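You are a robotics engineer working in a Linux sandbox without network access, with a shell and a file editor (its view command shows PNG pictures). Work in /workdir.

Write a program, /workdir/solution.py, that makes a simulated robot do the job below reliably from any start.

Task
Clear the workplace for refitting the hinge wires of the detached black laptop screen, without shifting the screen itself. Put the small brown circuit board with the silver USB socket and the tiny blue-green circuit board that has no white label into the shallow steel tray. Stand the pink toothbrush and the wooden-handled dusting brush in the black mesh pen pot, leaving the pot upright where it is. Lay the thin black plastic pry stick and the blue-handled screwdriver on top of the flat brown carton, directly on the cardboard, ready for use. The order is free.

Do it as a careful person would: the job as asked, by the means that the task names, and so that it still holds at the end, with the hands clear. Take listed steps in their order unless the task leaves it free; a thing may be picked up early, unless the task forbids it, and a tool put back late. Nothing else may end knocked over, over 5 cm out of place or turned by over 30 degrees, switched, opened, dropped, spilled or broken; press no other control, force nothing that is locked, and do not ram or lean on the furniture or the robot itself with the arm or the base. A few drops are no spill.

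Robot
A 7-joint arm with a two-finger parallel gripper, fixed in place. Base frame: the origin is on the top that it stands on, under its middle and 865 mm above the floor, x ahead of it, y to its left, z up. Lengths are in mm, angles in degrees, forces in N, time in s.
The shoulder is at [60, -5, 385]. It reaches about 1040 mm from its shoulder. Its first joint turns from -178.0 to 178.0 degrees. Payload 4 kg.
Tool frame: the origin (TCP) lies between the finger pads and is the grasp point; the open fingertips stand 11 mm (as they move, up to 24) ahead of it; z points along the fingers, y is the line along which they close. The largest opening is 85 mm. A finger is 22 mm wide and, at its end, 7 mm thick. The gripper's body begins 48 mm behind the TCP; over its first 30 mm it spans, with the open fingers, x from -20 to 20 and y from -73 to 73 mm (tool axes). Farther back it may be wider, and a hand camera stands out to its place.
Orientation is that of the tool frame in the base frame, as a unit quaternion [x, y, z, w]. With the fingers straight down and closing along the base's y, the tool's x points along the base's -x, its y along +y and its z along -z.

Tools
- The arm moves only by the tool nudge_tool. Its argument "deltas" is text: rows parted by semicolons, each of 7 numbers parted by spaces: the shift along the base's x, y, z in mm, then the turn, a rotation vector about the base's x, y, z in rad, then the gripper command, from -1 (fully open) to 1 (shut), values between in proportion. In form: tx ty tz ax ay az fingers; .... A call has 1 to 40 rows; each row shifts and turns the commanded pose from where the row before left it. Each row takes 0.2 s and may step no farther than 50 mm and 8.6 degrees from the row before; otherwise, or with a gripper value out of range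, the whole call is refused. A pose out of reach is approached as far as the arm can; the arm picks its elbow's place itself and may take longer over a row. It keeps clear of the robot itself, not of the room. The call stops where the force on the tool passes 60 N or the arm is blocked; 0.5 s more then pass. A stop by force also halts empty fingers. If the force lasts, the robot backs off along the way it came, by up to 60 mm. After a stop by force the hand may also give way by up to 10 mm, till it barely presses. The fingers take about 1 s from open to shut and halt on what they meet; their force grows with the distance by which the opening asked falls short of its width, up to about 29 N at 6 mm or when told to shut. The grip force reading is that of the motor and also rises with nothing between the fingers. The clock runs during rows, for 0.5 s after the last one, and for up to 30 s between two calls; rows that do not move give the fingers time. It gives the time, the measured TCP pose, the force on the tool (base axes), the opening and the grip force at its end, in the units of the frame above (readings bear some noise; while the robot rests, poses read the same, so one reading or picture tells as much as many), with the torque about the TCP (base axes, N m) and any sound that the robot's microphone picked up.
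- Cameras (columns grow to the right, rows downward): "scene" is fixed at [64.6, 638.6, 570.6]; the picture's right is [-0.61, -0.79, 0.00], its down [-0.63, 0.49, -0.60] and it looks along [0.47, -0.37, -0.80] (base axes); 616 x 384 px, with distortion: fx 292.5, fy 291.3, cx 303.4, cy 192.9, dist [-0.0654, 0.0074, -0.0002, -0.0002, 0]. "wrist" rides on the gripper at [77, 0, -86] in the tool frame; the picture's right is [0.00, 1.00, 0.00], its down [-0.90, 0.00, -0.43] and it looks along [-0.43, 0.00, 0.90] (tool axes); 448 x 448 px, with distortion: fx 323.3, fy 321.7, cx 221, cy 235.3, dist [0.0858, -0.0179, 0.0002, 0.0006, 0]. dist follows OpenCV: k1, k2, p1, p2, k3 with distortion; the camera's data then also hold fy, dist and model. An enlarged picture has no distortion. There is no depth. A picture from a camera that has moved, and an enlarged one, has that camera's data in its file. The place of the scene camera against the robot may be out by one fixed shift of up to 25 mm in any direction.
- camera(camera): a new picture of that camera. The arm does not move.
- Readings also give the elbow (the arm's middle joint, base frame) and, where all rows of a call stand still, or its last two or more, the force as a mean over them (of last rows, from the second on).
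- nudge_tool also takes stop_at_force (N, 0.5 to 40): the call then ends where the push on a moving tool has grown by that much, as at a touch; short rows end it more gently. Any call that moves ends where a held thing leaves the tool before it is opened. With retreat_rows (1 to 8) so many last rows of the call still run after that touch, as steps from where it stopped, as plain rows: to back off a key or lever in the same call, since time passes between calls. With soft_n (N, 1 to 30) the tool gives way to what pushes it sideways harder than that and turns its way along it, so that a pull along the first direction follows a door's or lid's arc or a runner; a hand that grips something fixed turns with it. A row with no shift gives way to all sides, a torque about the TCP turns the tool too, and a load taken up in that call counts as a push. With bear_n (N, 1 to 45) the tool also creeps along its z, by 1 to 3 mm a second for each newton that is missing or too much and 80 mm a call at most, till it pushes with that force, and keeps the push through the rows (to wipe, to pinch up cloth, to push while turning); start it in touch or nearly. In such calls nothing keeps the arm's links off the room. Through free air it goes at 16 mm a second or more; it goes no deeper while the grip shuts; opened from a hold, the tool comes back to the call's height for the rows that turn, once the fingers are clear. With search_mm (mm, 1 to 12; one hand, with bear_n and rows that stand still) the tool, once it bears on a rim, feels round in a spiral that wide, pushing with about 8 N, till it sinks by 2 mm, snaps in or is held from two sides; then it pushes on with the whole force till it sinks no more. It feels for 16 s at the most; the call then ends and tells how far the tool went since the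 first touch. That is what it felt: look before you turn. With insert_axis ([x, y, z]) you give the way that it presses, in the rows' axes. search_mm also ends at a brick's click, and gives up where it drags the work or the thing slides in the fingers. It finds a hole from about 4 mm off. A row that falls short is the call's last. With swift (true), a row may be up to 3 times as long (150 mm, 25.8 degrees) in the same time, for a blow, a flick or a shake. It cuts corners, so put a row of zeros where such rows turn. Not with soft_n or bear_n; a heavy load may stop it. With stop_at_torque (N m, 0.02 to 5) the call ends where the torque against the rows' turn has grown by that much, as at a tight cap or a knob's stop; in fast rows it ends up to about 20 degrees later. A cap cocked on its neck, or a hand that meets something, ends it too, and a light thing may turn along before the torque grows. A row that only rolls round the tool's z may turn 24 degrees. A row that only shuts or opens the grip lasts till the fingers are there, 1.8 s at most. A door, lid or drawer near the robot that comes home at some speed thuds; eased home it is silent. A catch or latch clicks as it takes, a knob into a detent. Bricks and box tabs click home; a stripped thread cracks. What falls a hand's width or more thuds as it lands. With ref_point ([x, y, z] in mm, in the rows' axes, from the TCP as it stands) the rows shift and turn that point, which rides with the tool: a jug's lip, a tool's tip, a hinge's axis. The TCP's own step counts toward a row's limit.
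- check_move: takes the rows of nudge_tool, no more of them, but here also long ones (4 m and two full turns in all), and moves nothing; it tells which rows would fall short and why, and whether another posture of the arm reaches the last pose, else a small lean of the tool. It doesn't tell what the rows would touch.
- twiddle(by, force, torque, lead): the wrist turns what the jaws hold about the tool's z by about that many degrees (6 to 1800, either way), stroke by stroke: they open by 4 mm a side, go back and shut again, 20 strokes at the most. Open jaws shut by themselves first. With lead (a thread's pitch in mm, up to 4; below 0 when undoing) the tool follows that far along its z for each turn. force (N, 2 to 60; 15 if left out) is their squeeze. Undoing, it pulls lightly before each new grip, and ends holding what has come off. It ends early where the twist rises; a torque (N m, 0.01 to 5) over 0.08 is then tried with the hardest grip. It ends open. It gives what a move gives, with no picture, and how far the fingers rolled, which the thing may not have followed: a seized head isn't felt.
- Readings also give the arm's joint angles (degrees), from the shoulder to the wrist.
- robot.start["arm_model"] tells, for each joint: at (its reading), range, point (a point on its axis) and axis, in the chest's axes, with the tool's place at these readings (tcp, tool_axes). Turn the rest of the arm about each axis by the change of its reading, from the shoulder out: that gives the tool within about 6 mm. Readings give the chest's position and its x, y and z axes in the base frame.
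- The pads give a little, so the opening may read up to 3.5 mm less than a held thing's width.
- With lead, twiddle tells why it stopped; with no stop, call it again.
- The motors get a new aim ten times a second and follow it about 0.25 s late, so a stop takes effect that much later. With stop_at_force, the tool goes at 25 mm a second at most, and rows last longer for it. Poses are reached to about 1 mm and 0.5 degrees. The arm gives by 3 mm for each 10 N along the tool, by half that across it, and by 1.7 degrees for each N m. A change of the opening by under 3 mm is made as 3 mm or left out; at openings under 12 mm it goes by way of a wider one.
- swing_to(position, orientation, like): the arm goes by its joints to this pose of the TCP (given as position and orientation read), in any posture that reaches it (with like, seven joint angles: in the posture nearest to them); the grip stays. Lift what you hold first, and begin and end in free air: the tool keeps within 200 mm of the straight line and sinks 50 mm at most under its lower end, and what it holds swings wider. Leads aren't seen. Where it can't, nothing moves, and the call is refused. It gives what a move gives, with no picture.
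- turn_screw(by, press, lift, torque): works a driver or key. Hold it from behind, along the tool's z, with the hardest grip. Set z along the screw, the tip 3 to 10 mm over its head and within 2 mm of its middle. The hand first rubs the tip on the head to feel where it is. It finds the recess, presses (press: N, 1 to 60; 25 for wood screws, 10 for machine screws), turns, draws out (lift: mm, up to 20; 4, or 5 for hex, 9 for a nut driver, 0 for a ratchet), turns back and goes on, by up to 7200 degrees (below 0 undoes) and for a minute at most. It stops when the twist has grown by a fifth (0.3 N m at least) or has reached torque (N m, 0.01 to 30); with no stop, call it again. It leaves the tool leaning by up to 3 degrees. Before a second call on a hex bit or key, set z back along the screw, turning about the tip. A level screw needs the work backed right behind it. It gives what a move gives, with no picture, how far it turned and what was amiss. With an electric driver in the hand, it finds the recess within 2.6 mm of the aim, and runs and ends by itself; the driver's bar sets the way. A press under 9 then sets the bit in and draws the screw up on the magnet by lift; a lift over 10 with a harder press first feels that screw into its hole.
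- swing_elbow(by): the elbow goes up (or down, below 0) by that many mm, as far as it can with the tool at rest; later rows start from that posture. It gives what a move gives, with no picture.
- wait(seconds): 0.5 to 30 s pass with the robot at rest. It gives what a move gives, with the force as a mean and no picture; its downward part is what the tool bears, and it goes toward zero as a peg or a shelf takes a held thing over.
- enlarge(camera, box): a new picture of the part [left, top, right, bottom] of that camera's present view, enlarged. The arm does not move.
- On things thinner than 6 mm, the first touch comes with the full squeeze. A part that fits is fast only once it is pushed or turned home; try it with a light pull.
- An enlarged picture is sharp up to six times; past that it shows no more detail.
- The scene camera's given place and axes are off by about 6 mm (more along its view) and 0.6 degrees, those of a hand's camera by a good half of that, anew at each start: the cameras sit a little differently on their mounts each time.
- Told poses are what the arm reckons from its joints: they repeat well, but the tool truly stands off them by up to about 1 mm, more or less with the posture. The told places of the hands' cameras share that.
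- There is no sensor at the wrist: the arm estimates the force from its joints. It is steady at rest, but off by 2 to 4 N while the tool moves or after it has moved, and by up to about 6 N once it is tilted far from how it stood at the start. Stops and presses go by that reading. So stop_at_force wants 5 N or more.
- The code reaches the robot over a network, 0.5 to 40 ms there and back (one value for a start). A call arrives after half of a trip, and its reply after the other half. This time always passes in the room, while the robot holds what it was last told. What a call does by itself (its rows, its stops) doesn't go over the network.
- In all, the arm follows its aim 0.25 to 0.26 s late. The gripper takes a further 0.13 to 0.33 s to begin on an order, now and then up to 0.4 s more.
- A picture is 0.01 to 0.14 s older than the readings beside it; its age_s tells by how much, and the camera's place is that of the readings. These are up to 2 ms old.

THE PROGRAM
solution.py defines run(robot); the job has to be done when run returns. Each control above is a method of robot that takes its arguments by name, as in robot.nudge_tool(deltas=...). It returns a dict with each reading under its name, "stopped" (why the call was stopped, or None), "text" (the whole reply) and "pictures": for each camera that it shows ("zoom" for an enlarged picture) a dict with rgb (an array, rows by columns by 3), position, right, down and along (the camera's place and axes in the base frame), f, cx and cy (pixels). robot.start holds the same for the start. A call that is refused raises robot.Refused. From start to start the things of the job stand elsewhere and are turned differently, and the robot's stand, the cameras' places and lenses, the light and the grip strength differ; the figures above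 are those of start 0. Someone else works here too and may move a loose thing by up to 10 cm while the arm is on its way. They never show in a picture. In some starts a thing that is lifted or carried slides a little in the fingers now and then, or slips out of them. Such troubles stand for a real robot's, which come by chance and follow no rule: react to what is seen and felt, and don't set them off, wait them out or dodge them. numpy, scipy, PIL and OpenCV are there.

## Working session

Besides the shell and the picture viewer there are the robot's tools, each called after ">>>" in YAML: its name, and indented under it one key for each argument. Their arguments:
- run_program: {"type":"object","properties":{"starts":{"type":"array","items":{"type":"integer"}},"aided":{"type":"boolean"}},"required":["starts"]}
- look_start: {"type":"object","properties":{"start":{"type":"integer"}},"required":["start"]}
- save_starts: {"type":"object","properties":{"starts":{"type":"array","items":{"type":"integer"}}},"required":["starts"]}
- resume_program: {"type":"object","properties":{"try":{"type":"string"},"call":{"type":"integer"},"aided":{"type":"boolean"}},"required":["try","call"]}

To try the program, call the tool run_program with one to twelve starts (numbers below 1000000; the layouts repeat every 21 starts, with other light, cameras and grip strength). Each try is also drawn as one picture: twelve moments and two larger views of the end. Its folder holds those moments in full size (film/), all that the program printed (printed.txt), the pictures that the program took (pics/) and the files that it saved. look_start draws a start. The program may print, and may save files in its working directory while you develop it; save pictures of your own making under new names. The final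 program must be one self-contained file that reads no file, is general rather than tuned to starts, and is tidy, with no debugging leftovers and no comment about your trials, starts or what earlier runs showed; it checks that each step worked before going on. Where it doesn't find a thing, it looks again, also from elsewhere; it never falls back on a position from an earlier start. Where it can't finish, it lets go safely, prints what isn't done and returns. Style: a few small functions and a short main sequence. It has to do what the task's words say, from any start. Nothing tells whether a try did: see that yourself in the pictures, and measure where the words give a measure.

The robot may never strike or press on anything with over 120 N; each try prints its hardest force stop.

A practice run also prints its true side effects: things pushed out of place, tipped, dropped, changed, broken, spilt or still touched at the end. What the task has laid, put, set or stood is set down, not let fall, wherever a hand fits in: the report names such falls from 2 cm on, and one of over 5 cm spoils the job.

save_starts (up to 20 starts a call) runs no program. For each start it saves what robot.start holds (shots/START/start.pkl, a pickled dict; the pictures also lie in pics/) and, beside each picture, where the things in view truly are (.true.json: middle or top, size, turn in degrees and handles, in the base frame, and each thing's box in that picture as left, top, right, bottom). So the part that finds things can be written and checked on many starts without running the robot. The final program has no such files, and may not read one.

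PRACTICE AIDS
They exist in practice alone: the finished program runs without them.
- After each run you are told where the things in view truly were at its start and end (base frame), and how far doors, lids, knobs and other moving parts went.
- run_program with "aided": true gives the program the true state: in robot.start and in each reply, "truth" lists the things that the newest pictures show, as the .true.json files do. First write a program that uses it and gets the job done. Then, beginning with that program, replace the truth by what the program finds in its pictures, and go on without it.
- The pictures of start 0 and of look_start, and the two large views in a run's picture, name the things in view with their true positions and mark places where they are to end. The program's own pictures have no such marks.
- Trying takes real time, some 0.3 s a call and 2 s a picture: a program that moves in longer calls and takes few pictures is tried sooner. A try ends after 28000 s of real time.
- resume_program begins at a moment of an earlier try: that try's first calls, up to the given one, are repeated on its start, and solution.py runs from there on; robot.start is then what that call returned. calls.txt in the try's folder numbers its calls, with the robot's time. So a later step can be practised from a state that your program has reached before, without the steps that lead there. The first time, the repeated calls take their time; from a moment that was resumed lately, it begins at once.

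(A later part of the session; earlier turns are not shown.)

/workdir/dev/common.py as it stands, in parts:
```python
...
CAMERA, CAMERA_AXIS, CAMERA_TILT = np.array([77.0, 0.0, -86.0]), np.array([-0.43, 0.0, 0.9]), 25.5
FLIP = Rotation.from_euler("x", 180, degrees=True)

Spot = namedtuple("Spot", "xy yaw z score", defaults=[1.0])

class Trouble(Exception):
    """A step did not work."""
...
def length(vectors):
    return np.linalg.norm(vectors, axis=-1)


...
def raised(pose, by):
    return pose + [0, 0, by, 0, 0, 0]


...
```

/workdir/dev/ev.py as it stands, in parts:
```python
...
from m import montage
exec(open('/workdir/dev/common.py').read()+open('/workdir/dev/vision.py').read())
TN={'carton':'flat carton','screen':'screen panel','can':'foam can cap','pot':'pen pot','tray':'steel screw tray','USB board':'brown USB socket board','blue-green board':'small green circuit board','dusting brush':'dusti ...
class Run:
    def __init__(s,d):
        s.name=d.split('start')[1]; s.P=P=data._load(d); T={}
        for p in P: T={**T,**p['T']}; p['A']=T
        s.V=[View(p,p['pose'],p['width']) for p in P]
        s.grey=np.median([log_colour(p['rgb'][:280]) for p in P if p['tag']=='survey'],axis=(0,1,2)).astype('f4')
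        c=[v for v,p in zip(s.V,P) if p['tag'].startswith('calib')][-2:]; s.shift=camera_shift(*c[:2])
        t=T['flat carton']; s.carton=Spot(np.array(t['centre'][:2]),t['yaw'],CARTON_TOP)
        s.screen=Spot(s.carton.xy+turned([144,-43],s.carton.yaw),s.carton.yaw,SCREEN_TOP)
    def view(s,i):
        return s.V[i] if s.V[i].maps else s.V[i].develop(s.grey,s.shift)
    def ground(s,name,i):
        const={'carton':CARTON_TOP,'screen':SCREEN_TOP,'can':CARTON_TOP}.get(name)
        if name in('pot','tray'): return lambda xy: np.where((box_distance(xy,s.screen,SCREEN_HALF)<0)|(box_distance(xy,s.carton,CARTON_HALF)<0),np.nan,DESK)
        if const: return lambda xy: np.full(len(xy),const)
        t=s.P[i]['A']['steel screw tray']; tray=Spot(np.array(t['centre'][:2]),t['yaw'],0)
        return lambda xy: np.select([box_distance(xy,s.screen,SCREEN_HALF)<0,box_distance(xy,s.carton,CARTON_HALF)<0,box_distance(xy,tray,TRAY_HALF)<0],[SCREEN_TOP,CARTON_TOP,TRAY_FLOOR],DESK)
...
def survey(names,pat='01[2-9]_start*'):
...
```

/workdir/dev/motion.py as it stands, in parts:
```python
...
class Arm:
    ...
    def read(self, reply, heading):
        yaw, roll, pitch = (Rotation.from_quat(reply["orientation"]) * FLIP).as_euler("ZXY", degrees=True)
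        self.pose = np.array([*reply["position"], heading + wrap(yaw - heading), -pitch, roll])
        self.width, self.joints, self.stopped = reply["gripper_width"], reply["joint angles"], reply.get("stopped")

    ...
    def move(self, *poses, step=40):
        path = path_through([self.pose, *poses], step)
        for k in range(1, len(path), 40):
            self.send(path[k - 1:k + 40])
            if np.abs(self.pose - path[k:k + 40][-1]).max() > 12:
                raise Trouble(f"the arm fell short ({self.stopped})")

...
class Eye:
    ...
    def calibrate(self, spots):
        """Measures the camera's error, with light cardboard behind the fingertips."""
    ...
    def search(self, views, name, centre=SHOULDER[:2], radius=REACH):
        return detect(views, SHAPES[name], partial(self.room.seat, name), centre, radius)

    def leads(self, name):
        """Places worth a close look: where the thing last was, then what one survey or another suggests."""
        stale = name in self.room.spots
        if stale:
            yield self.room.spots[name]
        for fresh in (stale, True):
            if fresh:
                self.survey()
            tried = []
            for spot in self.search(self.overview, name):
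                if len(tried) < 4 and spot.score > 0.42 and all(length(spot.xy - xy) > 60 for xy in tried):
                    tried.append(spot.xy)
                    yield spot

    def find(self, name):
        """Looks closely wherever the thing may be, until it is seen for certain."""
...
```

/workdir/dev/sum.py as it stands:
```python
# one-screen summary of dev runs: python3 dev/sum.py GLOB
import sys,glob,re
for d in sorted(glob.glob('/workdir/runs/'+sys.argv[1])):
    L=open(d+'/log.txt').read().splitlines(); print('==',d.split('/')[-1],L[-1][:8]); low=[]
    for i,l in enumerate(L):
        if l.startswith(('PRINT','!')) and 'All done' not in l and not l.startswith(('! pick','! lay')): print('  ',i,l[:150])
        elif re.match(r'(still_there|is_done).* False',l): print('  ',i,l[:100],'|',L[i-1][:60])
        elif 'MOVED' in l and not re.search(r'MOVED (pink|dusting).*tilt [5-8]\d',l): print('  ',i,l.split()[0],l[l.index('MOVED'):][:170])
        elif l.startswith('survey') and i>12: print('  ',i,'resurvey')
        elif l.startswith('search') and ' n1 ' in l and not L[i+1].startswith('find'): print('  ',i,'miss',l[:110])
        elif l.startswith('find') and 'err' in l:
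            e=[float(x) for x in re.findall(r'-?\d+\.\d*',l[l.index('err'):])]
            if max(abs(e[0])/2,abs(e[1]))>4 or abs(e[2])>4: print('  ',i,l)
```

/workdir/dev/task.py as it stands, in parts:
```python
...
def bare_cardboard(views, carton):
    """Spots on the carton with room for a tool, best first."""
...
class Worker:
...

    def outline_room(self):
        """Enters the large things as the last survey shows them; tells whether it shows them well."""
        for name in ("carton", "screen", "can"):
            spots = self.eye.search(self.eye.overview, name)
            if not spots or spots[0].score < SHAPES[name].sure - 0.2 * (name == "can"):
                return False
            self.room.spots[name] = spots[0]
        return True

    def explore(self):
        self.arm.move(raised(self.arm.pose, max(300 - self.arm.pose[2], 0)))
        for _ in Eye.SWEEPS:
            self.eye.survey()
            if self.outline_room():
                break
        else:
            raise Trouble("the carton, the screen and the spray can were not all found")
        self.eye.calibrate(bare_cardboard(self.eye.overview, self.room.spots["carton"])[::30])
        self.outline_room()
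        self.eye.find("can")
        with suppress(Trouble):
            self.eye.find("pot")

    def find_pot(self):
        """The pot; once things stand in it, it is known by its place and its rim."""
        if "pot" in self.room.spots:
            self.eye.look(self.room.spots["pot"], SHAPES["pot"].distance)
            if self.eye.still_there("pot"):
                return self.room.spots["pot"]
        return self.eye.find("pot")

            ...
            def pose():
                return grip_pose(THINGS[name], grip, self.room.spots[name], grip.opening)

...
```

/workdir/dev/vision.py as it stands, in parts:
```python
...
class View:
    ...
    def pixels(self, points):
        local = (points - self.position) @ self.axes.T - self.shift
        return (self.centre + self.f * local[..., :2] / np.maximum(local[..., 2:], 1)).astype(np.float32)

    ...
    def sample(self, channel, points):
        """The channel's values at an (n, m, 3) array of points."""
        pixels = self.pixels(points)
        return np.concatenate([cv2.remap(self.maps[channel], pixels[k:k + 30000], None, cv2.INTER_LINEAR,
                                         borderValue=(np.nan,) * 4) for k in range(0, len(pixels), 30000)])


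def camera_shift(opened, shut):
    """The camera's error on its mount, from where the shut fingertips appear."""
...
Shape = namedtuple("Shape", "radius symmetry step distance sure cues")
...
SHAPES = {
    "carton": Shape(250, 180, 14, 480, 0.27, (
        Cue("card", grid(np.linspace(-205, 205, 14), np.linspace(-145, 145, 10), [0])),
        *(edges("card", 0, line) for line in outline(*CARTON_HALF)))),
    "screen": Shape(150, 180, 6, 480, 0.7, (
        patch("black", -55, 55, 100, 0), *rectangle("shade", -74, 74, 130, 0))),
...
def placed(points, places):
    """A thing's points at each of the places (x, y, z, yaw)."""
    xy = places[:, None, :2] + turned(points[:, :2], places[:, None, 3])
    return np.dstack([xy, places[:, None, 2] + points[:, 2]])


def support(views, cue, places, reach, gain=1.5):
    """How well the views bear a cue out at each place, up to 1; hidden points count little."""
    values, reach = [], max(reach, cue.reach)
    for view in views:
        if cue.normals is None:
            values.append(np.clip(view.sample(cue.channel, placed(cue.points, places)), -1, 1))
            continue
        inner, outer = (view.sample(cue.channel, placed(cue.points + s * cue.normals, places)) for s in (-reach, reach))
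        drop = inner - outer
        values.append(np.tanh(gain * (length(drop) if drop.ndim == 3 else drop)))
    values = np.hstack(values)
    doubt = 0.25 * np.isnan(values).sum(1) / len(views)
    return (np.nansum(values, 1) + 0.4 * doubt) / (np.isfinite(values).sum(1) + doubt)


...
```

>>> run_program:
  starts: [35,36,37,38,39,40,41,3,7,27]
  aided: true

```text
start 35: the program ran to its end; ended at 353 s after 225 calls; force stops 0; side effects: none; picture: runs/018_start35/film.png
truly, at the start (base frame, mm): brown USB socket board middle [699.0, -204.0, -61.0], turned -175.0 degrees; screw tray top [573.0, 319.0, -121.0], turned -120.0 degrees; small green circuit board middle [688.0, -48.0, -69.0], turned -130.0 degrees; steel screw tray middle [573.0, 319.0, -118.0], turned -120.0 degrees; pink toothbrush middle [532.0, -76.0, -63.0], turned 44.0 degrees; pen pot middle [785.0, 342.0, -75.0], turned -45.0 degrees; dusting brush middle [522.0, -152.0, -64.0], turned 37.0 degrees; plastic pry stick middle [584.0, 171.0, -123.0], turned -46.0 degrees; flat carton middle [606.0, -113.0, -98.0], turned -45.0 degrees; small cross screwdriver middle [720.0, 160.0, -119.0], turned 49.0 degrees; foam can cap middle [412.0, -22.0, 157.0], turned 39.0 degrees
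truly, at the end (base frame, mm): brown USB socket board middle [565.0, 300.0, -118.0], turned -121.0 degrees; screw tray top [574.0, 319.0, -121.0], turned -120.0 degrees; small green circuit board middle [583.0, 337.0, -119.0], turned -30.0 degrees; steel screw tray middle [574.0, 319.0, -118.0], turned -120.0 degrees; pink toothbrush middle [789.0, 370.0, -35.0], turned 28.0 degrees; pen pot middle [785.0, 342.0, -75.0], turned -45.0 degrees; dusting brush middle [804.0, 354.0, -36.0], turned 27.0 degrees; plastic pry stick middle [559.0, 14.0, -68.0], turned 15.0 degrees; flat carton middle [606.0, -113.0, -98.0], turned -45.0 degrees; wireless card middle [658.0, 346.0, -124.0], turned -39.0 degrees; spare memory module middle [700.0, 318.0, -124.0], turned -45.0 degrees; small star screwdriver middle [703.0, 184.0, -119.0], turned 43.0 degrees; spare solid state drive middle [742.0, 290.0, -124.0], turned -42.0 degrees; straight tweezers middle [762.0, 90.0, -124.0], turned 41.0 degrees; straight tweezers leg middle [758.0, 87.0, -121.0], turned to -0.0 degrees (shut 0.0, open 3.0); insulating tape middle [856.0, 276.0, -115.0], turned -45.0 degrees
truly, parts that move: curved tweezers leg turns from 0 (shut) to 3 (open) degrees: -0 at the start, -0 to -0 on the way, -0 at the end; straight tweezers leg turns from 0 (shut) to 3 (open) degrees: -0 at the start, -0 to -0 on the way, -0 at the end; far hinge arm turns from 0 (shut) to 120 (open) degrees: 0 at the start, 0 to 0 on the way, 0 at the end; far hinge inner screw turns from 0 (shut) to 720 (open) degrees: 0 at the start, 0 to 0 on the way, 0 at the end; far hinge outer screw turns from 0 (shut) to 720 (open) degrees: 0 at the start, 0 to 0 on the way, 0 at the end
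[268] pry stick: the pry stick slipped out
[353] All done.

start 36: the program did not end by itself; ended at 40 s after 23 calls; force stops 0; side effects: none; picture: runs/018_start36/film.png
truly, at the start (base frame, mm): brown USB socket board middle [746.0, -137.0, -61.0], turned -105.0 degrees; screw tray top [643.0, 346.0, -121.0], turned 161.0 degrees; small green circuit board middle [718.0, 115.0, -69.0], turned 118.0 degrees; steel screw tray middle [643.0, 346.0, -118.0], turned 161.0 degrees; pink toothbrush middle [603.0, -5.0, -63.0], turned 44.0 degrees; pen pot middle [855.0, 413.0, -75.0], turned -45.0 degrees; dusting brush middle [593.0, -81.0, -64.0], turned 37.0 degrees; plastic pry stick middle [800.0, 210.0, -123.0], turned 28.0 degrees; flat carton middle [677.0, -42.0, -98.0], turned -45.0 degrees; small cross screwdriver middle [582.0, 296.0, -119.0], turned 130.0 degrees; foam can cap middle [483.0, 49.0, 157.0], turned 39.0 degrees; foam cleaner can middle [483.0, 49.0, 40.0], turned 39.0 degrees
truly, at the end (base frame, mm): brown USB socket board middle [746.0, -137.0, -61.0], turned -105.0 degrees; screw tray top [643.0, 346.0, -121.0], turned 161.0 degrees; small green circuit board middle [718.0, 115.0, -69.0], turned 118.0 degrees; steel screw tray middle [643.0, 346.0, -118.0], turned 161.0 degrees; pink toothbrush middle [603.0, -5.0, -63.0], turned 44.0 degrees; pen pot middle [855.0, 413.0, -75.0], turned -45.0 degrees; dusting brush middle [593.0, -81.0, -64.0], turned 37.0 degrees; plastic pry stick middle [800.0, 210.0, -123.0], turned 28.0 degrees; flat carton middle [677.0, -42.0, -98.0], turned -45.0 degrees; small cross screwdriver middle [582.0, 296.0, -119.0], turned 130.0 degrees; foam can cap middle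 [483.0, 49.0, 157.0], turned 39.0 degrees; foam cleaner can middle [483.0, 49.0, 40.0], turned 39.0 degrees; curved tweezers middle [699.0, 4.0, -69.0], turned -75.0 degrees; curved tweezers leg middle [698.0, 4.0, -66.0], turned to -0.0 degrees (shut 0.0, open 3.0); steel bracket middle [542.0, 108.0, -69.0], turned 20.0 degrees; small star screwdriver middle [774.0, 255.0, -119.0], turned 43.0 degrees
truly, parts that move: curved tweezers leg turns from 0 (shut) to 3 (open) degrees: -0 at the start, -0 to -0 on the way, -0 at the end

start 37: the program ran to its end; ended at 329 s after 205 calls; force stops 0; side effects: none; picture: runs/018_start37/film.png
truly, at the start (base frame, mm): brown USB socket board middle [665.0, -112.0, -61.0], turned 106.0 degrees; screw tray top [544.0, 375.0, -121.0], turned -49.0 degrees; small green circuit board middle [612.0, 34.0, -69.0], turned -3.0 degrees; steel screw tray middle [544.0, 375.0, -118.0], turned -49.0 degrees; pink toothbrush middle [497.0, -40.0, -63.0], turned 44.0 degrees; pen pot middle [749.0, 378.0, -75.0], turned -45.0 degrees; dusting brush middle [487.0, -116.0, -64.0], turned 37.0 degrees; plastic pry stick middle [710.0, 174.0, -123.0], turned 46.0 degrees; flat carton middle [571.0, -78.0, -98.0], turned -45.0 degrees; small cross screwdriver middle [474.0, 241.0, -119.0], turned -142.0 degrees; foam can cap middle [377.0, 13.0, 157.0], turned 39.0 degrees; foam cleaner can middle [377.0, 13.0, 40.0], turned 39.0 degrees; curved tweezers leg middle [592.0, -31.0, -66.0], turned to -0.0 degrees (shut 0.0, open 3.0); curved tweezers middle [593.0, -31.0, -69.0], turned -75.0 degrees; rubber bumper middle [463.0, 0.0, -69.0], turned -58.0 degrees; steel bracket middle [436.0, 73.0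, -69.0], turned 20.0 degrees
truly, at the end (base frame, mm): brown USB socket board middle [531.0, 392.0, -118.0], turned 130.0 degrees; screw tray top [545.0, 375.0, -121.0], turned -50.0 degrees; small green circuit board middle [557.0, 356.0, -119.0], turned 40.0 degrees; steel screw tray middle [545.0, 375.0, -118.0], turned -50.0 degrees; pink toothbrush middle [753.0, 406.0, -36.0], turned 27.0 degrees; pen pot middle [749.0, 378.0, -75.0], turned -45.0 degrees; dusting brush middle [769.0, 388.0, -36.0], turned 30.0 degrees; plastic pry stick middle [511.0, 41.0, -68.0], turned 15.0 degrees; flat carton middle [571.0, -78.0, -98.0], turned -45.0 degrees; small cross screwdriver middle [499.0, -70.0, -65.0], turned 135.0 degrees; wireless card middle [622.0, 382.0, -124.0], turned -39.0 degrees; spare memory module middle [665.0, 354.0, -124.0], turned -45.0 degrees; spare solid state drive middle [707.0, 326.0, -124.0], turned -42.0 degrees; small star screwdriver middle [668.0, 220.0, -119.0], turned 43.0 degrees; insulating tape middle [820.0, 311.0, -115.0], turned -45.0 degrees; straight tweezers leg middle [723.0, 123.0, -121.0], turned to -0.0 degrees (shut 0.0, open 3.0)
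truly, parts that move: curved tweezers leg turns from 0 (shut) to 3 (open) degrees: -0 at the start, -0 to -0 on the way, -0 at the end; straight tweezers leg turns from 0 (shut) to 3 (open) degrees: -0 at the start, -0 to -0 on the way, -0 at the end; far hinge inner screw turns from 0 (shut) to 720 (open) degrees: 0 at the start, 0 to 0 on the way, 0 at the end; far hinge outer screw turns from 0 (shut) to 720 (open) degrees: 0 at the start, 0 to 0 on the way, 0 at the end
[329] All done.

start 38: the program ran to its end; ended at 333 s after 211 calls; force stops 0; side effects: none; picture: runs/018_start38/film.png
truly, at the start (base frame, mm): brown USB socket board middle [704.0, -188.0, -61.0], turned 92.0 degrees; screw tray top [616.0, 285.0, -121.0], turned -63.0 degrees; small green circuit board middle [518.0, 146.0, -69.0], turned -58.0 degrees; steel screw tray middle [616.0, 285.0, -118.0], turned -63.0 degrees; pink toothbrush middle [497.0, -40.0, -63.0], turned 44.0 degrees; pen pot middle [749.0, 378.0, -75.0], turned -45.0 degrees; dusting brush middle [487.0, -116.0, -64.0], turned 37.0 degrees; plastic pry stick middle [710.0, 174.0, -123.0], turned 46.0 degrees; flat carton middle [571.0, -78.0, -98.0], turned -45.0 degrees; small cross screwdriver middle [684.0, 196.0, -119.0], turned 49.0 degrees; foam can cap middle [377.0, 13.0, 157.0], turned 39.0 degrees; foam cleaner can middle [377.0, 13.0, 40.0], turned 39.0 degrees; curved tweezers leg middle [592.0, -31.0, -66.0], turned to -0.0 degrees (shut 0.0, open 3.0); curved tweezers middle [593.0, -31.0, -69.0], turned -75.0 degrees; rubber bumper middle [463.0, 0.0, -69.0], turned -58.0 degrees; steel bracket middle [436.0, 73.0, -69.0], turned 20.0 degrees
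truly, at the end (base frame, mm): brown USB socket board middle [609.0, 307.0, -118.0], turned 26.0 degrees; screw tray top [616.0, 284.0, -121.0], turned -64.0 degrees; small green circuit board middle [625.0, 265.0, -119.0], turned 27.0 degrees; steel screw tray middle [616.0, 284.0, -118.0], turned -64.0 degrees; pink toothbrush middle [753.0, 405.0, -35.0], turned 31.0 degrees; pen pot middle [749.0, 378.0, -75.0], turned -45.0 degrees; dusting brush middle [769.0, 388.0, -36.0], turned 31.0 degrees; plastic pry stick middle [521.0, 45.0, -68.0], turned 15.0 degrees; flat carton middle [571.0, -78.0, -98.0], turned -45.0 degrees; wireless card middle [622.0, 382.0, -124.0], turned -39.0 degrees; spare memory module middle [665.0, 354.0, -124.0], turned -45.0 degrees; small star screwdriver middle [667.0, 221.0, -119.0], turned 43.0 degrees; spare solid state drive middle [707.0, 325.0, -124.0], turned -42.0 degrees; straight tweezers leg middle [723.0, 123.0, -121.0], turned to -0.0 degrees (shut 0.0, open 3.0); straight tweezers middle [726.0, 126.0, -124.0], turned 41.0 degrees; insulating tape middle [820.0, 311.0, -115.0], turned -45.0 degrees
truly, parts that move: curved tweezers leg turns from 0 (shut) to 3 (open) degrees: -0 at the start, -0 to -0 on the way, -0 at the end; straight tweezers leg turns from 0 (shut) to 3 (open) degrees: -0 at the start, -0 to -0 on the way, -0 at the end; far hinge arm turns from 0 (shut) to 120 (open) degrees: 0 at the start, 0 to 0 on the way, 0 at the end; far hinge inner screw turns from 0 (shut) to 720 (open) degrees: 0 at the start, 0 to 0 on the way, 0 at the end; far hinge outer screw turns from 0 (shut) to 720 (open) degrees: 0 at the start, 0 to 0 on the way, 0 at the end
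[334] All done.

start 39: the program ran to its end; ended at 87 s after 52 calls; force stops 0; side effects: none; picture: runs/018_start39/film.png
truly, at the start (base frame, mm): brown USB socket board middle [773.0, -158.0, -61.0], turned 149.0 degrees; screw tray top [546.0, 363.0, -121.0], turned 72.0 degrees; small green circuit board middle [569.0, 93.0, -69.0], turned 72.0 degrees; steel screw tray middle [546.0, 363.0, -118.0], turned 72.0 degrees; pink toothbrush middle [532.0, -5.0, -63.0], turned 44.0 degrees; pen pot middle [785.0, 413.0, -75.0], turned -45.0 degrees; dusting brush middle [522.0, -81.0, -64.0], turned 37.0 degrees; plastic pry stick middle [745.0, 210.0, -123.0], turned 46.0 degrees; flat carton middle [606.0, -42.0, -98.0], turned -45.0 degrees; small cross screwdriver middle [720.0, 231.0, -119.0], turned 49.0 degrees; foam can cap middle [412.0, 49.0, 157.0], turned 39.0 degrees; near hinge arm middle [656.0, -332.0, -61.0], turned to 0.0 degrees (shut 0.0, open 120.0); short curled black aerial wire middle [700.0, -290.0, -62.0]; screen panel middle [677.0, -174.0, -66.0], turned -45.0 degrees; detached screen housing middle [677.0, -175.0, -66.0], turned -45.0 degrees; long black aerial wire middle [681.0, -342.0, -75.0]
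truly, at the end (base frame, mm): brown USB socket board middle [773.0, -158.0, -61.0], turned 149.0 degrees; screw tray top [546.0, 363.0, -121.0], turned 72.0 degrees; small green circuit board middle [569.0, 93.0, -69.0], turned 72.0 degrees; steel screw tray middle [546.0, 363.0, -118.0], turned 72.0 degrees; pink toothbrush middle [532.0, -5.0, -63.0], turned 44.0 degrees; pen pot middle [785.0, 413.0, -75.0], turned -45.0 degrees; dusting brush middle [522.0, -81.0, -64.0], turned 37.0 degrees; plastic pry stick middle [745.0, 210.0, -123.0], turned 46.0 degrees; flat carton middle [606.0, -42.0, -98.0], turned -45.0 degrees; small cross screwdriver middle [720.0, 231.0, -119.0], turned 49.0 degrees
truly, parts that move: near hinge arm turns from 0 (shut) to 120 (open) degrees: 0 at the start, 0 to 0 on the way, 0 at the end; curved tweezers leg turns from 0 (shut) to 3 (open) degrees: -0 at the start, -0 to -0 on the way, -0 at the end; far hinge arm turns from 0 (shut) to 120 (open) degrees: 0 at the start, 0 to 0 on the way, 0 at the end
[75] the carton, the screen and the spray can were not all found
[87] Not done: the USB board is not in its place, the blue-green board is not in its place, the dusting brush is not in its place, the toothbrush is not in its place, the pry stick is not in its place, the screwdriver is not in its place

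start 40: the program ran to its end; ended at 468 s after 284 calls; force stops 0; side effects: none; picture: runs/018_start40/film.png
truly, at the start (base frame, mm): brown USB socket board middle [612.0, -300.0, -61.0], turned 8.0 degrees; screw tray top [494.0, 313.0, -121.0], turned 89.0 degrees; small green circuit board middle [508.0, 88.0, -69.0], turned -176.0 degrees; steel screw tray middle [494.0, 313.0, -118.0], turned 89.0 degrees; pink toothbrush middle [497.0, -40.0, -63.0], turned 44.0 degrees; pen pot middle [749.0, 377.0, -75.0], turned -45.0 degrees; dusting brush middle [487.0, -117.0, -64.0], turned 37.0 degrees; plastic pry stick middle [710.0, 174.0, -123.0], turned 46.0 degrees; flat carton middle [571.0, -78.0, -98.0], turned -45.0 degrees; small cross screwdriver middle [658.0, 164.0, -119.0], turned 47.0 degrees; foam can cap middle [377.0, 13.0, 157.0], turned 39.0 degrees; foam cleaner can middle [377.0, 13.0, 40.0], turned 39.0 degrees; screen panel middle [641.0, -210.0, -66.0], turned -45.0 degrees; detached screen housing middle [642.0, -210.0, -66.0], turned -45.0 degrees; curved tweezers leg middle [592.0, -31.0, -66.0], turned to -0.0 degrees (shut 0.0, open 3.0); curved tweezers middle [593.0, -32.0, -69.0], turned -75.0 degrees
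truly, at the end (base frame, mm): brown USB socket board middle [498.0, 330.0, -118.0], turned 29.0 degrees; screw tray top [494.0, 313.0, -121.0], turned 89.0 degrees; small green circuit board middle [494.0, 290.0, -119.0], turned -2.0 degrees; steel screw tray middle [494.0, 313.0, -118.0], turned 89.0 degrees; pink toothbrush middle [753.0, 405.0, -35.0], turned 30.0 degrees; pen pot middle [749.0, 378.0, -75.0], turned -45.0 degrees; dusting brush middle [769.0, 388.0, -36.0], turned 30.0 degrees; plastic pry stick middle [614.0, 31.0, -68.0], turned -45.0 degrees; flat carton middle [571.0, -78.0, -98.0], turned -45.0 degrees; small cross screwdriver middle [542.0, -17.0, -65.0], turned -75.0 degrees; wireless card middle [622.0, 382.0, -124.0], turned -39.0 degrees; spare memory module middle [665.0, 354.0, -124.0], turned -45.0 degrees; small star screwdriver middle [668.0, 219.0, -119.0], turned 43.0 degrees; spare solid state drive middle [707.0, 325.0, -124.0], turned -42.0 degrees; foam cleaner can middle [377.0, 13.0, 40.0], turned 39.0 degrees; straight tweezers middle [726.0, 126.0, -124.0], turned 41.0 degrees
truly, parts that move: curved tweezers leg turns from 0 (shut) to 3 (open) degrees: -0 at the start, -0 to -0 on the way, -0 at the end; straight tweezers leg turns from 0 (shut) to 3 (open) degrees: -0 at the start, -0 to -0 on the way, -0 at the end; near hinge arm turns from 0 (shut) to 120 (open) degrees: 0 at the start, 0 to 0 on the way, 0 at the end; near hinge inner screw turns from 0 (shut) to 720 (open) degrees: 0 at the start, 0 to 0 on the way, 0 at the end; near hinge outer screw turns from 0 (shut) to 720 (open) degrees: 0 at the start, 0 to 0 on the way, 0 at the end; far hinge arm turns from 0 (shut) to 120 (open) degrees: 0 at the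 start, 0 to 0 on the way, 0 at the end
[170] blue-green board: the blue-green board was not found
[220] blue-green board: the blue-green board slipped out
[468] All done.

start 41: the program ran to its end; ended at 90 s after 53 calls; force stops 0; side effects: none; picture: runs/018_start41/film.png
truly, at the start (base frame, mm): brown USB socket board middle [646.0, -177.0, -61.0], turned -137.0 degrees; screw tray top [500.0, 285.0, -121.0], turned -109.0 degrees; small green circuit board middle [475.0, 47.0, -69.0], turned 75.0 degrees; steel screw tray middle [500.0, 285.0, -118.0], turned -109.0 degrees; pink toothbrush middle [403.0, -95.0, -63.0], turned -135.0 degrees; pen pot middle [714.0, 342.0, -75.0], turned -45.0 degrees; dusting brush middle [451.0, -152.0, -64.0], turned 37.0 degrees; plastic pry stick middle [674.0, 139.0, -123.0], turned 46.0 degrees; flat carton middle [535.0, -113.0, -98.0], turned -45.0 degrees; small cross screwdriver middle [649.0, 160.0, -119.0], turned 49.0 degrees; foam can cap middle [341.0, -22.0, 157.0], turned 39.0 degrees; screen panel middle [606.0, -245.0, -66.0], turned -45.0 degrees; detached screen housing middle [606.0, -246.0, -66.0], turned -45.0 degrees; near hinge arm middle [585.0, -403.0, -61.0], turned to 0.0 degrees (shut 0.0, open 120.0); short curled black aerial wire middle [629.0, -361.0, -62.0]; long black aerial wire middle [611.0, -413.0, -75.0]
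truly, at the end (base frame, mm): screw tray top [500.0, 285.0, -121.0], turned -109.0 degrees; steel screw tray middle [500.0, 285.0, -118.0], turned -109.0 degrees; pen pot middle [714.0, 342.0, -75.0], turned -45.0 degrees; flat carton middle [535.0, -113.0, -98.0], turned -45.0 degrees
truly, parts that move: near hinge arm turns from 0 (shut) to 120 (open) degrees: 0 at the start, 0 to 0 on the way, 0 at the end; curved tweezers leg turns from 0 (shut) to 3 (open) degrees: -0 at the start, -0 to -0 on the way, -0 at the end; far hinge arm turns from 0 (shut) to 120 (open) degrees: 0 at the start, 0 to 0 on the way, 0 at the end
[76] the carton, the screen and the spray can were not all found
[90] Not done: the USB board is not in its place, the blue-green board is not in its place, the dusting brush is not in its place, the toothbrush is not in its place, the pry stick is not in its place, the screwdriver is not in its place

start 3: the program ran to its end; ended at 342 s after 207 calls; force stops 0; side effects: none; picture: runs/018_start3/film.png
truly, at the start (base frame, mm): brown USB socket board middle [660.0, -325.0, -61.0], turned -67.0 degrees; screw tray top [488.0, 249.0, -121.0], turned -80.0 degrees; small green circuit board middle [512.0, -7.0, -69.0], turned 170.0 degrees; steel screw tray middle [488.0, 249.0, -118.0], turned -80.0 degrees; pink toothbrush middle [532.0, -76.0, -63.0], turned 44.0 degrees; pen pot middle [785.0, 342.0, -75.0], turned -45.0 degrees; dusting brush middle [522.0, -152.0, -64.0], turned 37.0 degrees; plastic pry stick middle [745.0, 139.0, -123.0], turned 46.0 degrees; flat carton middle [606.0, -113.0, -98.0], turned -45.0 degrees; small cross screwdriver middle [617.0, 193.0, -119.0], turned 78.0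 degrees; screen panel middle [677.0, -245.0, -66.0], turned -45.0 degrees; foam can cap middle [412.0, -22.0, 157.0], turned 39.0 degrees; detached screen housing middle [677.0, -245.0, -66.0], turned -45.0 degrees; curved tweezers leg middle [628.0, -66.0, -66.0], turned to -0.0 degrees (shut 0.0, open 3.0); short curled black aerial wire middle [700.0, -360.0, -62.0]; foam cleaner can middle [412.0, -22.0, 40.0], turned 39.0 degrees
truly, at the end (base frame, mm): brown USB socket board middle [489.0, 269.0, -118.0], turned 8.0 degrees; screw tray top [488.0, 249.0, -121.0], turned -80.0 degrees; small green circuit board middle [491.0, 226.0, -119.0], turned 10.0 degrees; steel screw tray middle [488.0, 249.0, -118.0], turned -80.0 degrees; pink toothbrush middle [791.0, 368.0, -38.0], turned 28.0 degrees; pen pot middle [785.0, 343.0, -75.0], turned -45.0 degrees; dusting brush middle [806.0, 349.0, -36.0], turned 24.0 degrees; plastic pry stick middle [647.0, -3.0, -68.0], turned -46.0 degrees; flat carton middle [606.0, -113.0, -98.0], turned -45.0 degrees; small cross screwdriver middle [569.0, -42.0, -65.0], turned -76.0 degrees; wireless card middle [657.0, 347.0, -124.0], turned -39.0 degrees; small star screwdriver middle [703.0, 184.0, -119.0], turned 43.0 degrees; spare memory module middle [700.0, 318.0, -124.0], turned -45.0 degrees; foam cleaner can middle [412.0, -22.0, 40.0], turned 39.0 degrees; spare solid state drive middle [742.0, 290.0, -124.0], turned -42.0 degrees; foam can cap middle [412.0, -22.0, 157.0], turned 39.0 degrees
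truly, parts that move: curved tweezers leg turns from 0 (shut) to 3 (open) degrees: -0 at the start, -0 to -0 on the way, -0 at the end; near hinge arm turns from 0 (shut) to 120 (open) degrees: 0 at the start, 0 to 0 on the way, 0 at the end; near hinge inner screw turns from 0 (shut) to 720 (open) degrees: 0 at the start, 0 to 0 on the way, 0 at the end; near hinge outer screw turns from 0 (shut) to 720 (open) degrees: 0 at the start, 0 to 0 on the way, 0 at the end; straight tweezers leg turns from 0 (shut) to 3 (open) degrees: -0 at the start, -0 to -0 on the way, -0 at the end
[342] All done.

start 7: the program did not end by itself; ended at 24 s after 20 calls; force stops 0; side effects: none; picture: runs/018_start7/film.png
truly, at the start (base frame, mm): brown USB socket board middle [558.0, -270.0, -61.0], turned 140.0 degrees; screw tray top [531.0, 340.0, -121.0], turned -8.0 degrees; small green circuit board middle [686.0, 5.0, -69.0], turned -41.0 degrees; steel screw tray middle [531.0, 340.0, -118.0], turned -8.0 degrees; pink toothbrush middle [497.0, -40.0, -63.0], turned 44.0 degrees; pen pot middle [749.0, 377.0, -75.0], turned -45.0 degrees; dusting brush middle [487.0, -117.0, -64.0], turned 37.0 degrees; plastic pry stick middle [710.0, 174.0, -123.0], turned 46.0 degrees; flat carton middle [571.0, -78.0, -98.0], turned -45.0 degrees; small cross screwdriver middle [684.0, 196.0, -119.0], turned 49.0 degrees; foam can cap middle [377.0, 13.0, 157.0], turned 39.0 degrees; near hinge arm middle [620.0, -368.0, -61.0], turned to 0.0 degrees (shut 0.0, open 120.0); screen panel middle [641.0, -210.0, -66.0], turned -45.0 degrees; foam cleaner can middle [377.0, 13.0, 40.0], turned 39.0 degrees; detached screen housing middle [642.0, -210.0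, -66.0], turned -45.0 degrees; short curled black aerial wire middle [664.0, -325.0, -62.0]
truly, at the end (base frame, mm): brown USB socket board middle [558.0, -270.0, -61.0], turned 140.0 degrees; screw tray top [531.0, 340.0, -121.0], turned -8.0 degrees; small green circuit board middle [686.0, 5.0, -69.0], turned -41.0 degrees; steel screw tray middle [531.0, 340.0, -118.0], turned -8.0 degrees; pink toothbrush middle [497.0, -40.0, -63.0], turned 44.0 degrees; pen pot middle [749.0, 377.0, -75.0], turned -45.0 degrees; dusting brush middle [487.0, -117.0, -64.0], turned 37.0 degrees; plastic pry stick middle [710.0, 174.0, -123.0], turned 46.0 degrees; flat carton middle [571.0, -78.0, -98.0], turned -45.0 degrees; small cross screwdriver middle [684.0, 196.0, -119.0], turned 49.0 degrees
truly, parts that move: near hinge arm turns from 0 (shut) to 120 (open) degrees: 0 at the start, 0 to 0 on the way, 0 at the end

start 27: the program ran to its end; ended at 347 s after 216 calls; force stops 0; side effects: none; picture: runs/018_start27/film.png
truly, at the start (base frame, mm): brown USB socket board middle [672.0, -316.0, -61.0], turned -83.0 degrees; screw tray top [645.0, 257.0, -121.0], turned 20.0 degrees; small green circuit board middle [737.0, -6.0, -69.0], turned -38.0 degrees; steel screw tray middle [645.0, 257.0, -118.0], turned 20.0 degrees; pink toothbrush middle [567.0, -40.0, -63.0], turned 44.0 degrees; pen pot middle [820.0, 377.0, -75.0], turned -45.0 degrees; dusting brush middle [557.0, -117.0, -64.0], turned 37.0 degrees; plastic pry stick middle [780.0, 174.0, -123.0], turned 46.0 degrees; flat carton middle [641.0, -78.0, -98.0], turned -45.0 degrees; small cross screwdriver middle [755.0, 196.0, -119.0], turned 49.0 degrees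; foam can cap middle [447.0, 13.0, 157.0], turned 39.0 degrees; foam cleaner can middle [447.0, 13.0, 40.0], turned 39.0 degrees; near hinge arm middle [691.0, -368.0, -61.0], turned to 0.0 degrees (shut 0.0, open 120.0); screen panel middle [712.0, -210.0, -66.0], turned -45.0 degrees; detached screen housing middle [712.0, -210.0, -66.0], turned -45.0 degrees; short curled black aerial wire middle [735.0, -325.0, -62.0]
truly, at the end (base frame, mm): brown USB socket board middle [666.0, 264.0, -118.0], turned -69.0 degrees; screw tray top [645.0, 258.0, -121.0], turned 20.0 degrees; small green circuit board middle [623.0, 251.0, -119.0], turned -70.0 degrees; steel screw tray middle [645.0, 258.0, -118.0], turned 20.0 degrees; pink toothbrush middle [826.0, 406.0, -35.0], turned 26.0 degrees; pen pot middle [821.0, 378.0, -75.0], turned -45.0 degrees; dusting brush middle [840.0, 388.0, -36.0], turned 26.0 degrees; plastic pry stick middle [588.0, 43.0, -68.0], turned 16.0 degrees; flat carton middle [641.0, -78.0, -98.0], turned -45.0 degrees; small cross screwdriver middle [579.0, -66.0, -65.0], turned -74.0 degrees; small star screwdriver middle [739.0, 219.0, -119.0], turned 43.0 degrees; spare memory module middle [735.0, 354.0, -124.0], turned -45.0 degrees; wireless card middle [693.0, 382.0, -124.0], turned -39.0 degrees; spare solid state drive middle [778.0, 325.0, -124.0], turned -42.0 degrees; steel bracket middle [507.0, 73.0, -69.0], turned 20.0 degrees; insulating tape middle [891.0, 311.0, -115.0], turned -45.0 degrees
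truly, parts that move: near hinge arm turns from 0 (shut) to 120 (open) degrees: 0 at the start, 0 to 0 on the way, 0 at the end; curved tweezers leg turns from 0 (shut) to 3 (open) degrees: -0 at the start, -0 to -0 on the way, -0 at the end; near hinge inner screw turns from 0 (shut) to 720 (open) degrees: 0 at the start, 0 to 0 on the way, 0 at the end; near hinge outer screw turns from 0 (shut) to 720 (open) degrees: 0 at the start, 0 to 0 on the way, 0 at the end; straight tweezers leg turns from 0 (shut) to 3 (open) degrees: -0 at the start, -0 to -0 on the way, -0 at the end
[347] All done.
```

```bash
cd /workdir; for s in 36 7; do ls runs/018_start$s | tr '\n' ' '; tail -5 runs/018_start$s/printed.txt; tail -3 runs/018_start$s/log.txt; done; grep search runs/018_start39/log.txt runs/018_start41/log.txt | cut -c6-120; python3 dev/sum.py '018_start*'; free -m
```

```text
calls.txt film film.png log.txt pics printed.txt solution.py     40.4 [679, 119, 298, 11, 25, 0] w 0.0 23.7 q [12, 33, 1, 88, -1, 34, 1]  
calibrate  [-0.4 -1.6  0. ]
search  carton n7 pic8 0.40@[672, -39] 0.29@[552, 79] 0.29@[552, 80]
calls.txt film film.png log.txt pics printed.txt solution.py     23.5 [147, 546, 419, 81, 26, 0] w 85.2 0.0 q [58, 19, -32, 90, 16, 49, -13]  
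survey  
search  carton n7 pic6 0.39@[567, -78] 0.30@[446, 42] 0.29@[446, 43]
018_start39/log.txt:search  carton n7 pic6 0.42@[607, -38] 0.31@[488, 82] 0.26@[560, 11]
018_start39/log.txt:search  screen n7 pic6 0.69@[675, -166] 0.61@[663, -139] 0.51@[658, -161]
018_start39/log.txt:search  carton n7 pic13 0.43@[490, 83] 0.41@[608, -35] 0.40@[608, -35]
018_start39/log.txt:search  screen n7 pic13 0.68@[661, -150] 0.60@[598, -165] 0.52@[666, -155]
018_start39/log.txt:search  carton n7 pic20 0.41@[604, -38] 0.28@[486, 80] 0.25@[486, -5]
018_start39/log.txt:search  screen n7 pic20 0.66@[673, -167] 0.61@[653, -146] 0.49@[674, -246]
018_start41/log.txt:search  carton n7 pic6 0.34@[537, -120] 0.26@[419, -2] 0.24@[571, -120]
018_start41/log.txt:search  screen n7 pic6 0.70@[606, -249] 0.54@[597, -235] 0.46@[620, -269]
018_start41/log.txt:search  carton n7 pic13 0.27@[542, -108] 0.25@[540, -119] 0.25@[481, -143]
018_start41/log.txt:search  screen n7 pic13 0.85@[607, -250] 0.57@[616, -242] 0.54@[527, -251]
018_start41/log.txt:search  can n7 pic13 
018_start41/log.txt:search  carton n7 pic20 0.34@[541, -121] 0.28@[417, -1] 0.28@[418, 0]
018_start41/log.txt:search  screen n7 pic20 0.66@[602, -250] 0.63@[787, -444] 0.55@[593, -236]
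== 018_start27 cpu 62.8
   16 resurvey
   81 miss search  blue-green board n1 pic18 0.52@[763, 304] 0.52@[763, 304] 0.52@[763, 304]
   83 miss search  blue-green board n1 pic19 0.60@[123, -363] 0.59@[118, -367] 0.59@[118, -367]
   238 294.5 MOVED small cross screwdriver [755.0, 196.0, -119.0]->[828.0, 188.0, -119.0] yaw 49.0->42.0 tilt 0
   240 still_there screwdriver False err [-50.1  54.1] 6.9 | track 0.30 moved [-24.2  22.9] -2.6 pic46
== 018_start3 cpu 63.1
   13 resurvey
   77 miss search  blue-green board n1 pic18 0.61@[662, 342] 0.53@[728, 269] 0.52@[728, 268]
   79 miss search  blue-green board n1 pic19 0.61@[662, 344] 0.50@[692, 300] 0.50@[692, 300]
== 018_start35 cpu 64.3
   103 find tray 0.71 err [-2.2 -3.5] 4.9
   195 244.6 MOVED plastic pry stick [584.0, 171.0, -123.0]->[554.0, 212.0, -123.0] yaw -46.0->-46.0 tilt 0
   197 still_there pry stick False err [18. -0.] -2.9 | track 0.84 moved [27.2 -6.5] -2.9 pic39
   198 246.3 MOVED plastic pry stick [553.0, 213.0, -123.0]->[543.0, 226.0, -123.0] yaw -46.0->-46.0 tilt 0
   222 PRINT pry stick: the pry stick slipped out
   230 find pry stick 0.95 err [-6.9  4.4] -0.0
== 018_start36 search  
== 018_start37 cpu 65.4
   13 resurvey
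   31 miss search  pot n1 pic10 0.57@[962, 293] 0.57@[962, 293] 0.57@[962, 293]
   80 miss search  blue-green board n1 pic19 0.48@[692, 305] 0.42@[682, 369] 0.42@[682, 369]
== 018_start38 cpu 63.7
   28 miss search  pot n1 pic10 0.55@[960, 293] 0.55@[960, 293] 0.55@[960, 293]
   42 92.4 MOVED brown USB socket board [704.0, -188.0, -61.0]->[653.0, -219.0, -61.0] yaw 92.0->61.0 tilt 0
   44 still_there USB board False err [ 52.  -28.5] 32.0 | track 0.33 moved [ 5.9 14.1] 3.9 pic14
   89 miss search  blue-green board n1 pic21 0.53@[693, 303] 0.53@[693, 303] 0.42@[683, 370]
== 018_start39 cpu 30.5
   14 resurvey
   26 resurvey
   36 resurvey
   39 PRINT the carton, the screen and the spray can were not all found
   43 PRINT Not done: the USB board is not in its place, the blue-green board is not in its place, the dusting brush is not in its place, the toothbrush is 
== 018_start40 cpu 73.8
   13 resurvey
   78 miss search  blue-green board n1 pic18 0.49@[692, 305] 0.49@[692, 305] 0.44@[682, 368]
   80 miss search  blue-green board n1 pic19 0.56@[111, -267] 0.55@[111, -267] 0.50@[198, -262]
   82 miss search  blue-green board n1 pic20 0.49@[701, 305] 0.44@[716, 324] 0.44@[708, 309]
   85 miss search  blue-green board n1 pic21 0.65@[626, 378] 0.64@[627, 378] 0.57@[626, 390]
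   94 resurvey
   97 miss search  blue-green board n1 pic29 0.64@[626, 378] 0.54@[646, 334] 0.54@[646, 334]
   99 miss search  blue-green board n1 pic30 0.48@[713, 307] 0.44@[708, 309] 0.42@[717, 312]
   100 ! find blue-green board Trouble('the blue-green board was not found')
   102 PRINT blue-green board: the blue-green board was not found
   112 miss search  blue-green board n1 pic32 0.62@[626, 379] 0.62@[626, 378] 0.56@[646, 334]
   114 miss search  blue-green board n1 pic33 0.45@[723, 321] 0.45@[724, 322] 0.44@[717, 312]
   125 resurvey
   145 PRINT blue-green board: the blue-green board slipped out
   277 379.4 MOVED plastic pry stick [710.0, 174.0, -123.0]->[765.0, 198.0, -123.0] yaw 46.0->46.0 tilt 0
   279 still_there pry stick False err [-61.6  25.6] 0.3 | track 0.22 moved [-27.2  16.7] -9.9 pic66
   280 381.1 MOVED plastic pry stick [766.0, 198.0, -123.0]->[777.0, 203.0, -123.0] yaw 46.0->46.0 tilt 0
== 018_start41 cpu 33.0
   15 resurvey
   26 resurvey
   38 resurvey
   41 PRINT the carton, the screen and the spray can were not all found
   45 PRINT Not done: the USB board is not in its place, the blue-green board is not in its place, the dusting brush is not in its place, the toothbrush is 
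== 018_start7 search  
   14 resurvey
               total        used        free      shared  buff/cache   available
Mem:            3984         371        3443          13         391        3613
Swap:              0           0           0
```

```bash
cd /workdir; python3 - <<'E'
s=open('dev/vision.py').read()
s=s.replace('''    values, reach = [], max(reach, cue.reach)
''','''    if len(places) > BATCH:
        return np.concatenate([support(views, cue, places[k:k + BATCH], reach, gain) for k in range(0, len(places), BATCH)])
    values, reach = [], max(reach, cue.reach)
''')
s=s.replace('''        return np.concatenate([cv2.remap(self.maps[channel], pixels[k:k + 30000], None, cv2.INTER_LINEAR,
                                         borderValue=(np.nan,) * 4) for k in range(0, len(pixels), 30000)])''','''        return np.concatenate([cv2.remap(self.maps[channel], pixels[k:k + BATCH], None, cv2.INTER_LINEAR,
                                         borderValue=(np.nan,) * 4) for k in range(0, len(pixels), BATCH)])''')
s=s.replace('''    for view in views:
        if cue.normals is None:
            values.append(np.clip(view.sample(cue.channel, placed(cue.points, places)), -1, 1))
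            continue
        inner, outer = (view.sample(cue.channel, placed(cue.points + s * cue.normals, places)) for s in (-reach, reach))
        drop = inner - outer
        values.append(np.tanh(gain * (length(drop) if drop.ndim == 3 else drop)))
    values = np.hstack(values)
''','''    if cue.normals is None:
        points = placed(cue.points, places)
        values = np.clip(np.hstack([view.sample(cue.channel, points) for view in views]), -1, 1)
    else:
        inner, outer = (placed(cue.points + side * max(reach, cue.reach) * cue.normals, places) for side in (-1, 1))
        drop = np.hstack([view.sample(cue.channel, inner) - view.sample(cue.channel, outer) for view in views])
        values = np.tanh(gain * (length(drop) if drop.ndim == 3 else drop))
''').replace('''    values, reach = [], max(reach, cue.reach)
''','')
s=s.replace("Shape(150, 180, 6, 480, 0.7","Shape(150, 180, 6, 480, 0.65")
open('dev/vision.py','w').write(s)
s=open('dev/common.py').read()
s=s.replace('''FLIP = Rotation.from_euler("x", 180, degrees=True)
''','''FLIP = Rotation.from_euler("x", 180, degrees=True)
BATCH = 4000  # places that are matched at a time
''')
open('dev/common.py','w').write(s)
s=open('dev/motion.py').read()
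s=s.replace('''    def leads(self, name):''','''    def make_out(self, name, *region):
        """Finds a large thing in the survey, or failing that in another."""
        for attempt in range(len(self.SWEEPS)):
            if attempt or not self.overview:
                self.survey()
            spots = self.search(self.overview, name, *region)
            if spots and spots[0].score > SHAPES[name].sure:
                self.room.spots[name] = spots[0]
                return spots[0]
        raise Trouble(f"the {name} was not found")

    def leads(self, name):''')
open('dev/motion.py','w').write(s)
s=open('dev/task.py').read()
a=s.index('    def outline_room'); b=s.index('    def find_pot')
s=s[:a]+'''    def explore(self):
        """Calibrates the camera and finds what things lie on and what the hand has to avoid."""
        self.arm.move(raised(self.arm.pose, max(300 - self.arm.pose[2], 0)))
        carton = self.eye.make_out("carton")
        self.eye.calibrate(bare_cardboard(self.eye.overview, carton)[::30])
        self.eye.make_out("screen", self.eye.make_out("carton").xy, 250)
        for name in ("can", "pot"):
            with suppress(Trouble):
                self.eye.find(name)

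'''+s[b:]
open('dev/task.py','w').write(s)
E
python3 - <<'E'
import re
s=open('/workdir/dev/ev.py').read()
s=s.replace("s.shift=camera_shift(*c[:2])","s.shift=camera_shift(*c[:2]) if c else None; s.shift=np.zeros(3) if s.shift is None else s.shift")
s=s.replace("t=s.P[i]['A']['steel screw tray']; tray","t=s.P[-1]['A']['steel screw tray']; tray")
open('/workdir/dev/ev.py','w').write(s)
E
dev/build.sh harness.py; grep -A22 -m1 "^    0.0" runs/018_start27/log.txt | head -16 | cut -c1-100; grep -h calibrate runs/01[78]*/log.txt | tr '\n' ' '; (/usr/bin/time -v python3 dev/ev.py s 'carton|screen|can|pot' '01[78]_start*' 2>&1 | grep -v "^\s[A-Z]\|^	[^M]\|Major\|Minor" ) & python3 dev/ev.py s 'green|pry|USB' '01[78]_start*' > /tmp/s.txt 2>&1; wait; cat /tmp/s.txt
```

```text
920 ../solution.py
    0.0 [457, -293, 212, -180, 0, 0] w 85.3 0.0 q [-29, 37, 12, 93, -9, 51, -136]  
    1.1 [457, -293, 301, -180, 0, 0] w 85.3 0.1 q [-28, 30, 14, 86, -8, 64, -137]  
    1.8 [457, -293, 300, -180, 0, 0] w 85.3 0.1 q [-28, 30, 14, 86, -8, 64, -137]  
    7.2 [528, -309, 419, -33, 26, 0] w 85.3 0.0 q [-48, 19, -20, 88, 10, 49, -7]  
    8.0 [528, -309, 419, -33, 26, 0] w 85.3 0.1 q [-48, 19, -20, 88, 10, 49, -7]  
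    9.9 [601, -139, 419, -14, 25, 0] w 85.3 0.0 q [-34, 19, -27, 88, 14, 49, -10]  
    10.8 [601, -140, 419, -14, 25, 0] w 85.3 0.0 q [-34, 19, -27, 88, 14, 49, -10]  
    12.7 [616, 44, 420, 5, 26, 0] w 85.3 0.0 q [-18, 20, -32, 89, 17, 50, -12]  
    14.1 [616, 44, 420, 5, 26, 0] w 85.3 0.0 q [-7, 18, -16, 89, 8, 48, -5]  
    16.2 [568, 222, 418, 24, 26, 0] w 85.3 0.1 q [7, 18, -22, 89, 11, 48, -8]  
    17.0 [568, 222, 418, 24, 26, 0] w 85.3 0.2 q [7, 18, -22, 89, 11, 48, -8]  
    18.9 [468, 376, 419, 43, 26, 0] w 85.3 0.1 q [22, 19, -28, 89, 14, 49, -11]  
    19.8 [468, 375, 419, 43, 26, 0] w 85.3 0.0 q [22, 19, -28, 89, 14, 49, -11]  
    21.8 [322, 488, 420, 62, 25, 0] w 85.3 0.1 q [37, 20, -34, 89, 17, 50, -13]  
    23.2 [322, 487, 420, 62, 25, 0] w 85.3 0.0 q [47, 18, -19, 89, 9, 49, -7]  
    25.1 [147, 546, 419, 81, 25, 0] w 85.3 0.0 q [62, 18, -26, 90, 13, 49, -11]  
calibrate  [-0.1 -1.1  0. ] calibrate  [1.  3.9 0. ] calibrate  [0.4 3.5 0. ] calibrate  [-0.  -0.8  0. ] calibrate  [ 1.3 -2.4  0. ] calibrate  [-0.4 -1.6  0. ] calibrate  [ 3.1 -0.9  0. ] calibrate  [-1.9 -0.4  0. ] calibrate  [-3.1 -0.4  0. ] bash: line 156: /usr/bin/time: No such file or directory
  BAD 33 blue-green board true 0.69 [0.54 0.59 0.94 0.93] false 0.67 [0.78 0.6  0.85 0.67] [-214. -678.]
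  BAD 34 blue-green board true 0.60 [0.41 0.41 0.93 0.92] false 0.67 [0.67 0.57 0.77 0.85] [-236.  345.]
  BAD 27 blue-green board true 0.58 [0.38 0.35 0.96 0.92] false 0.66 [0.65 0.54 0.84 0.83] [-236.  345.]
  BAD 3 blue-green board true 0.65 [0.48 0.5  0.96 0.95] false 0.66 [0.63 0.62 0.8  0.77] [-179.  352.]
  BAD 35 pry stick true 0.78 [0.94 0.89 0.59 0.87 0.94 0.83 0.91 0.94 0.84] false 0.73 [0.93 0.74 0.85 0.66 0.95 0.82 0.95 0.52 0.82] [ 235. -108.]
  BAD 37 blue-green board true 0.64 [0.47 0.48 0.97 0.94] false 0.65 [0.61 0.57 0.76 0.83] [-239.  343.]
  BAD 37 pry stick true 0.86 [0.97 0.9  0.78 0.77 0.98 0.87 0.9  0.92 0.96] false 0.82 [0.97 0.79 0.86 0.88 0.96 0.74 0.73 0.85 0.95] [ 36. 509.]
  BAD 38 blue-green board true 0.60 [0.4  0.45 0.95 0.93] false 0.72 [0.68 0.64 0.76 0.91] [-237.  346.]
  BAD 39 blue-green board true 0.59 [0.46 0.4  0.92 0.89] false 0.54 [0.64 0.39 0.65 0.77] [-162. -395.]
  BAD 39 pry stick true 0.00  false 0.70 [0.96 0.95 0.53 0.76 0.61 0.87 0.98 0.98 0.5 ] [117. 100.]
USB board        err mean [-0.7  0.4 -3.5] sd [1.8 3.  3. ] true min 0.76 med 0.94  false max 0.78 med 0.74  time 1.5
blue-green board err mean [-0.7 -0.5  0.7] sd [2.6 3.6 1.3] true min 0.00 med 0.60  false max 0.72 med 0.67  time 1.0
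pry stick        err mean [-4.3  0.5  0.4] sd [2.  4.1 0.2] true min 0.00 med 0.89  false max 0.83 med 0.73  time 4.3
```

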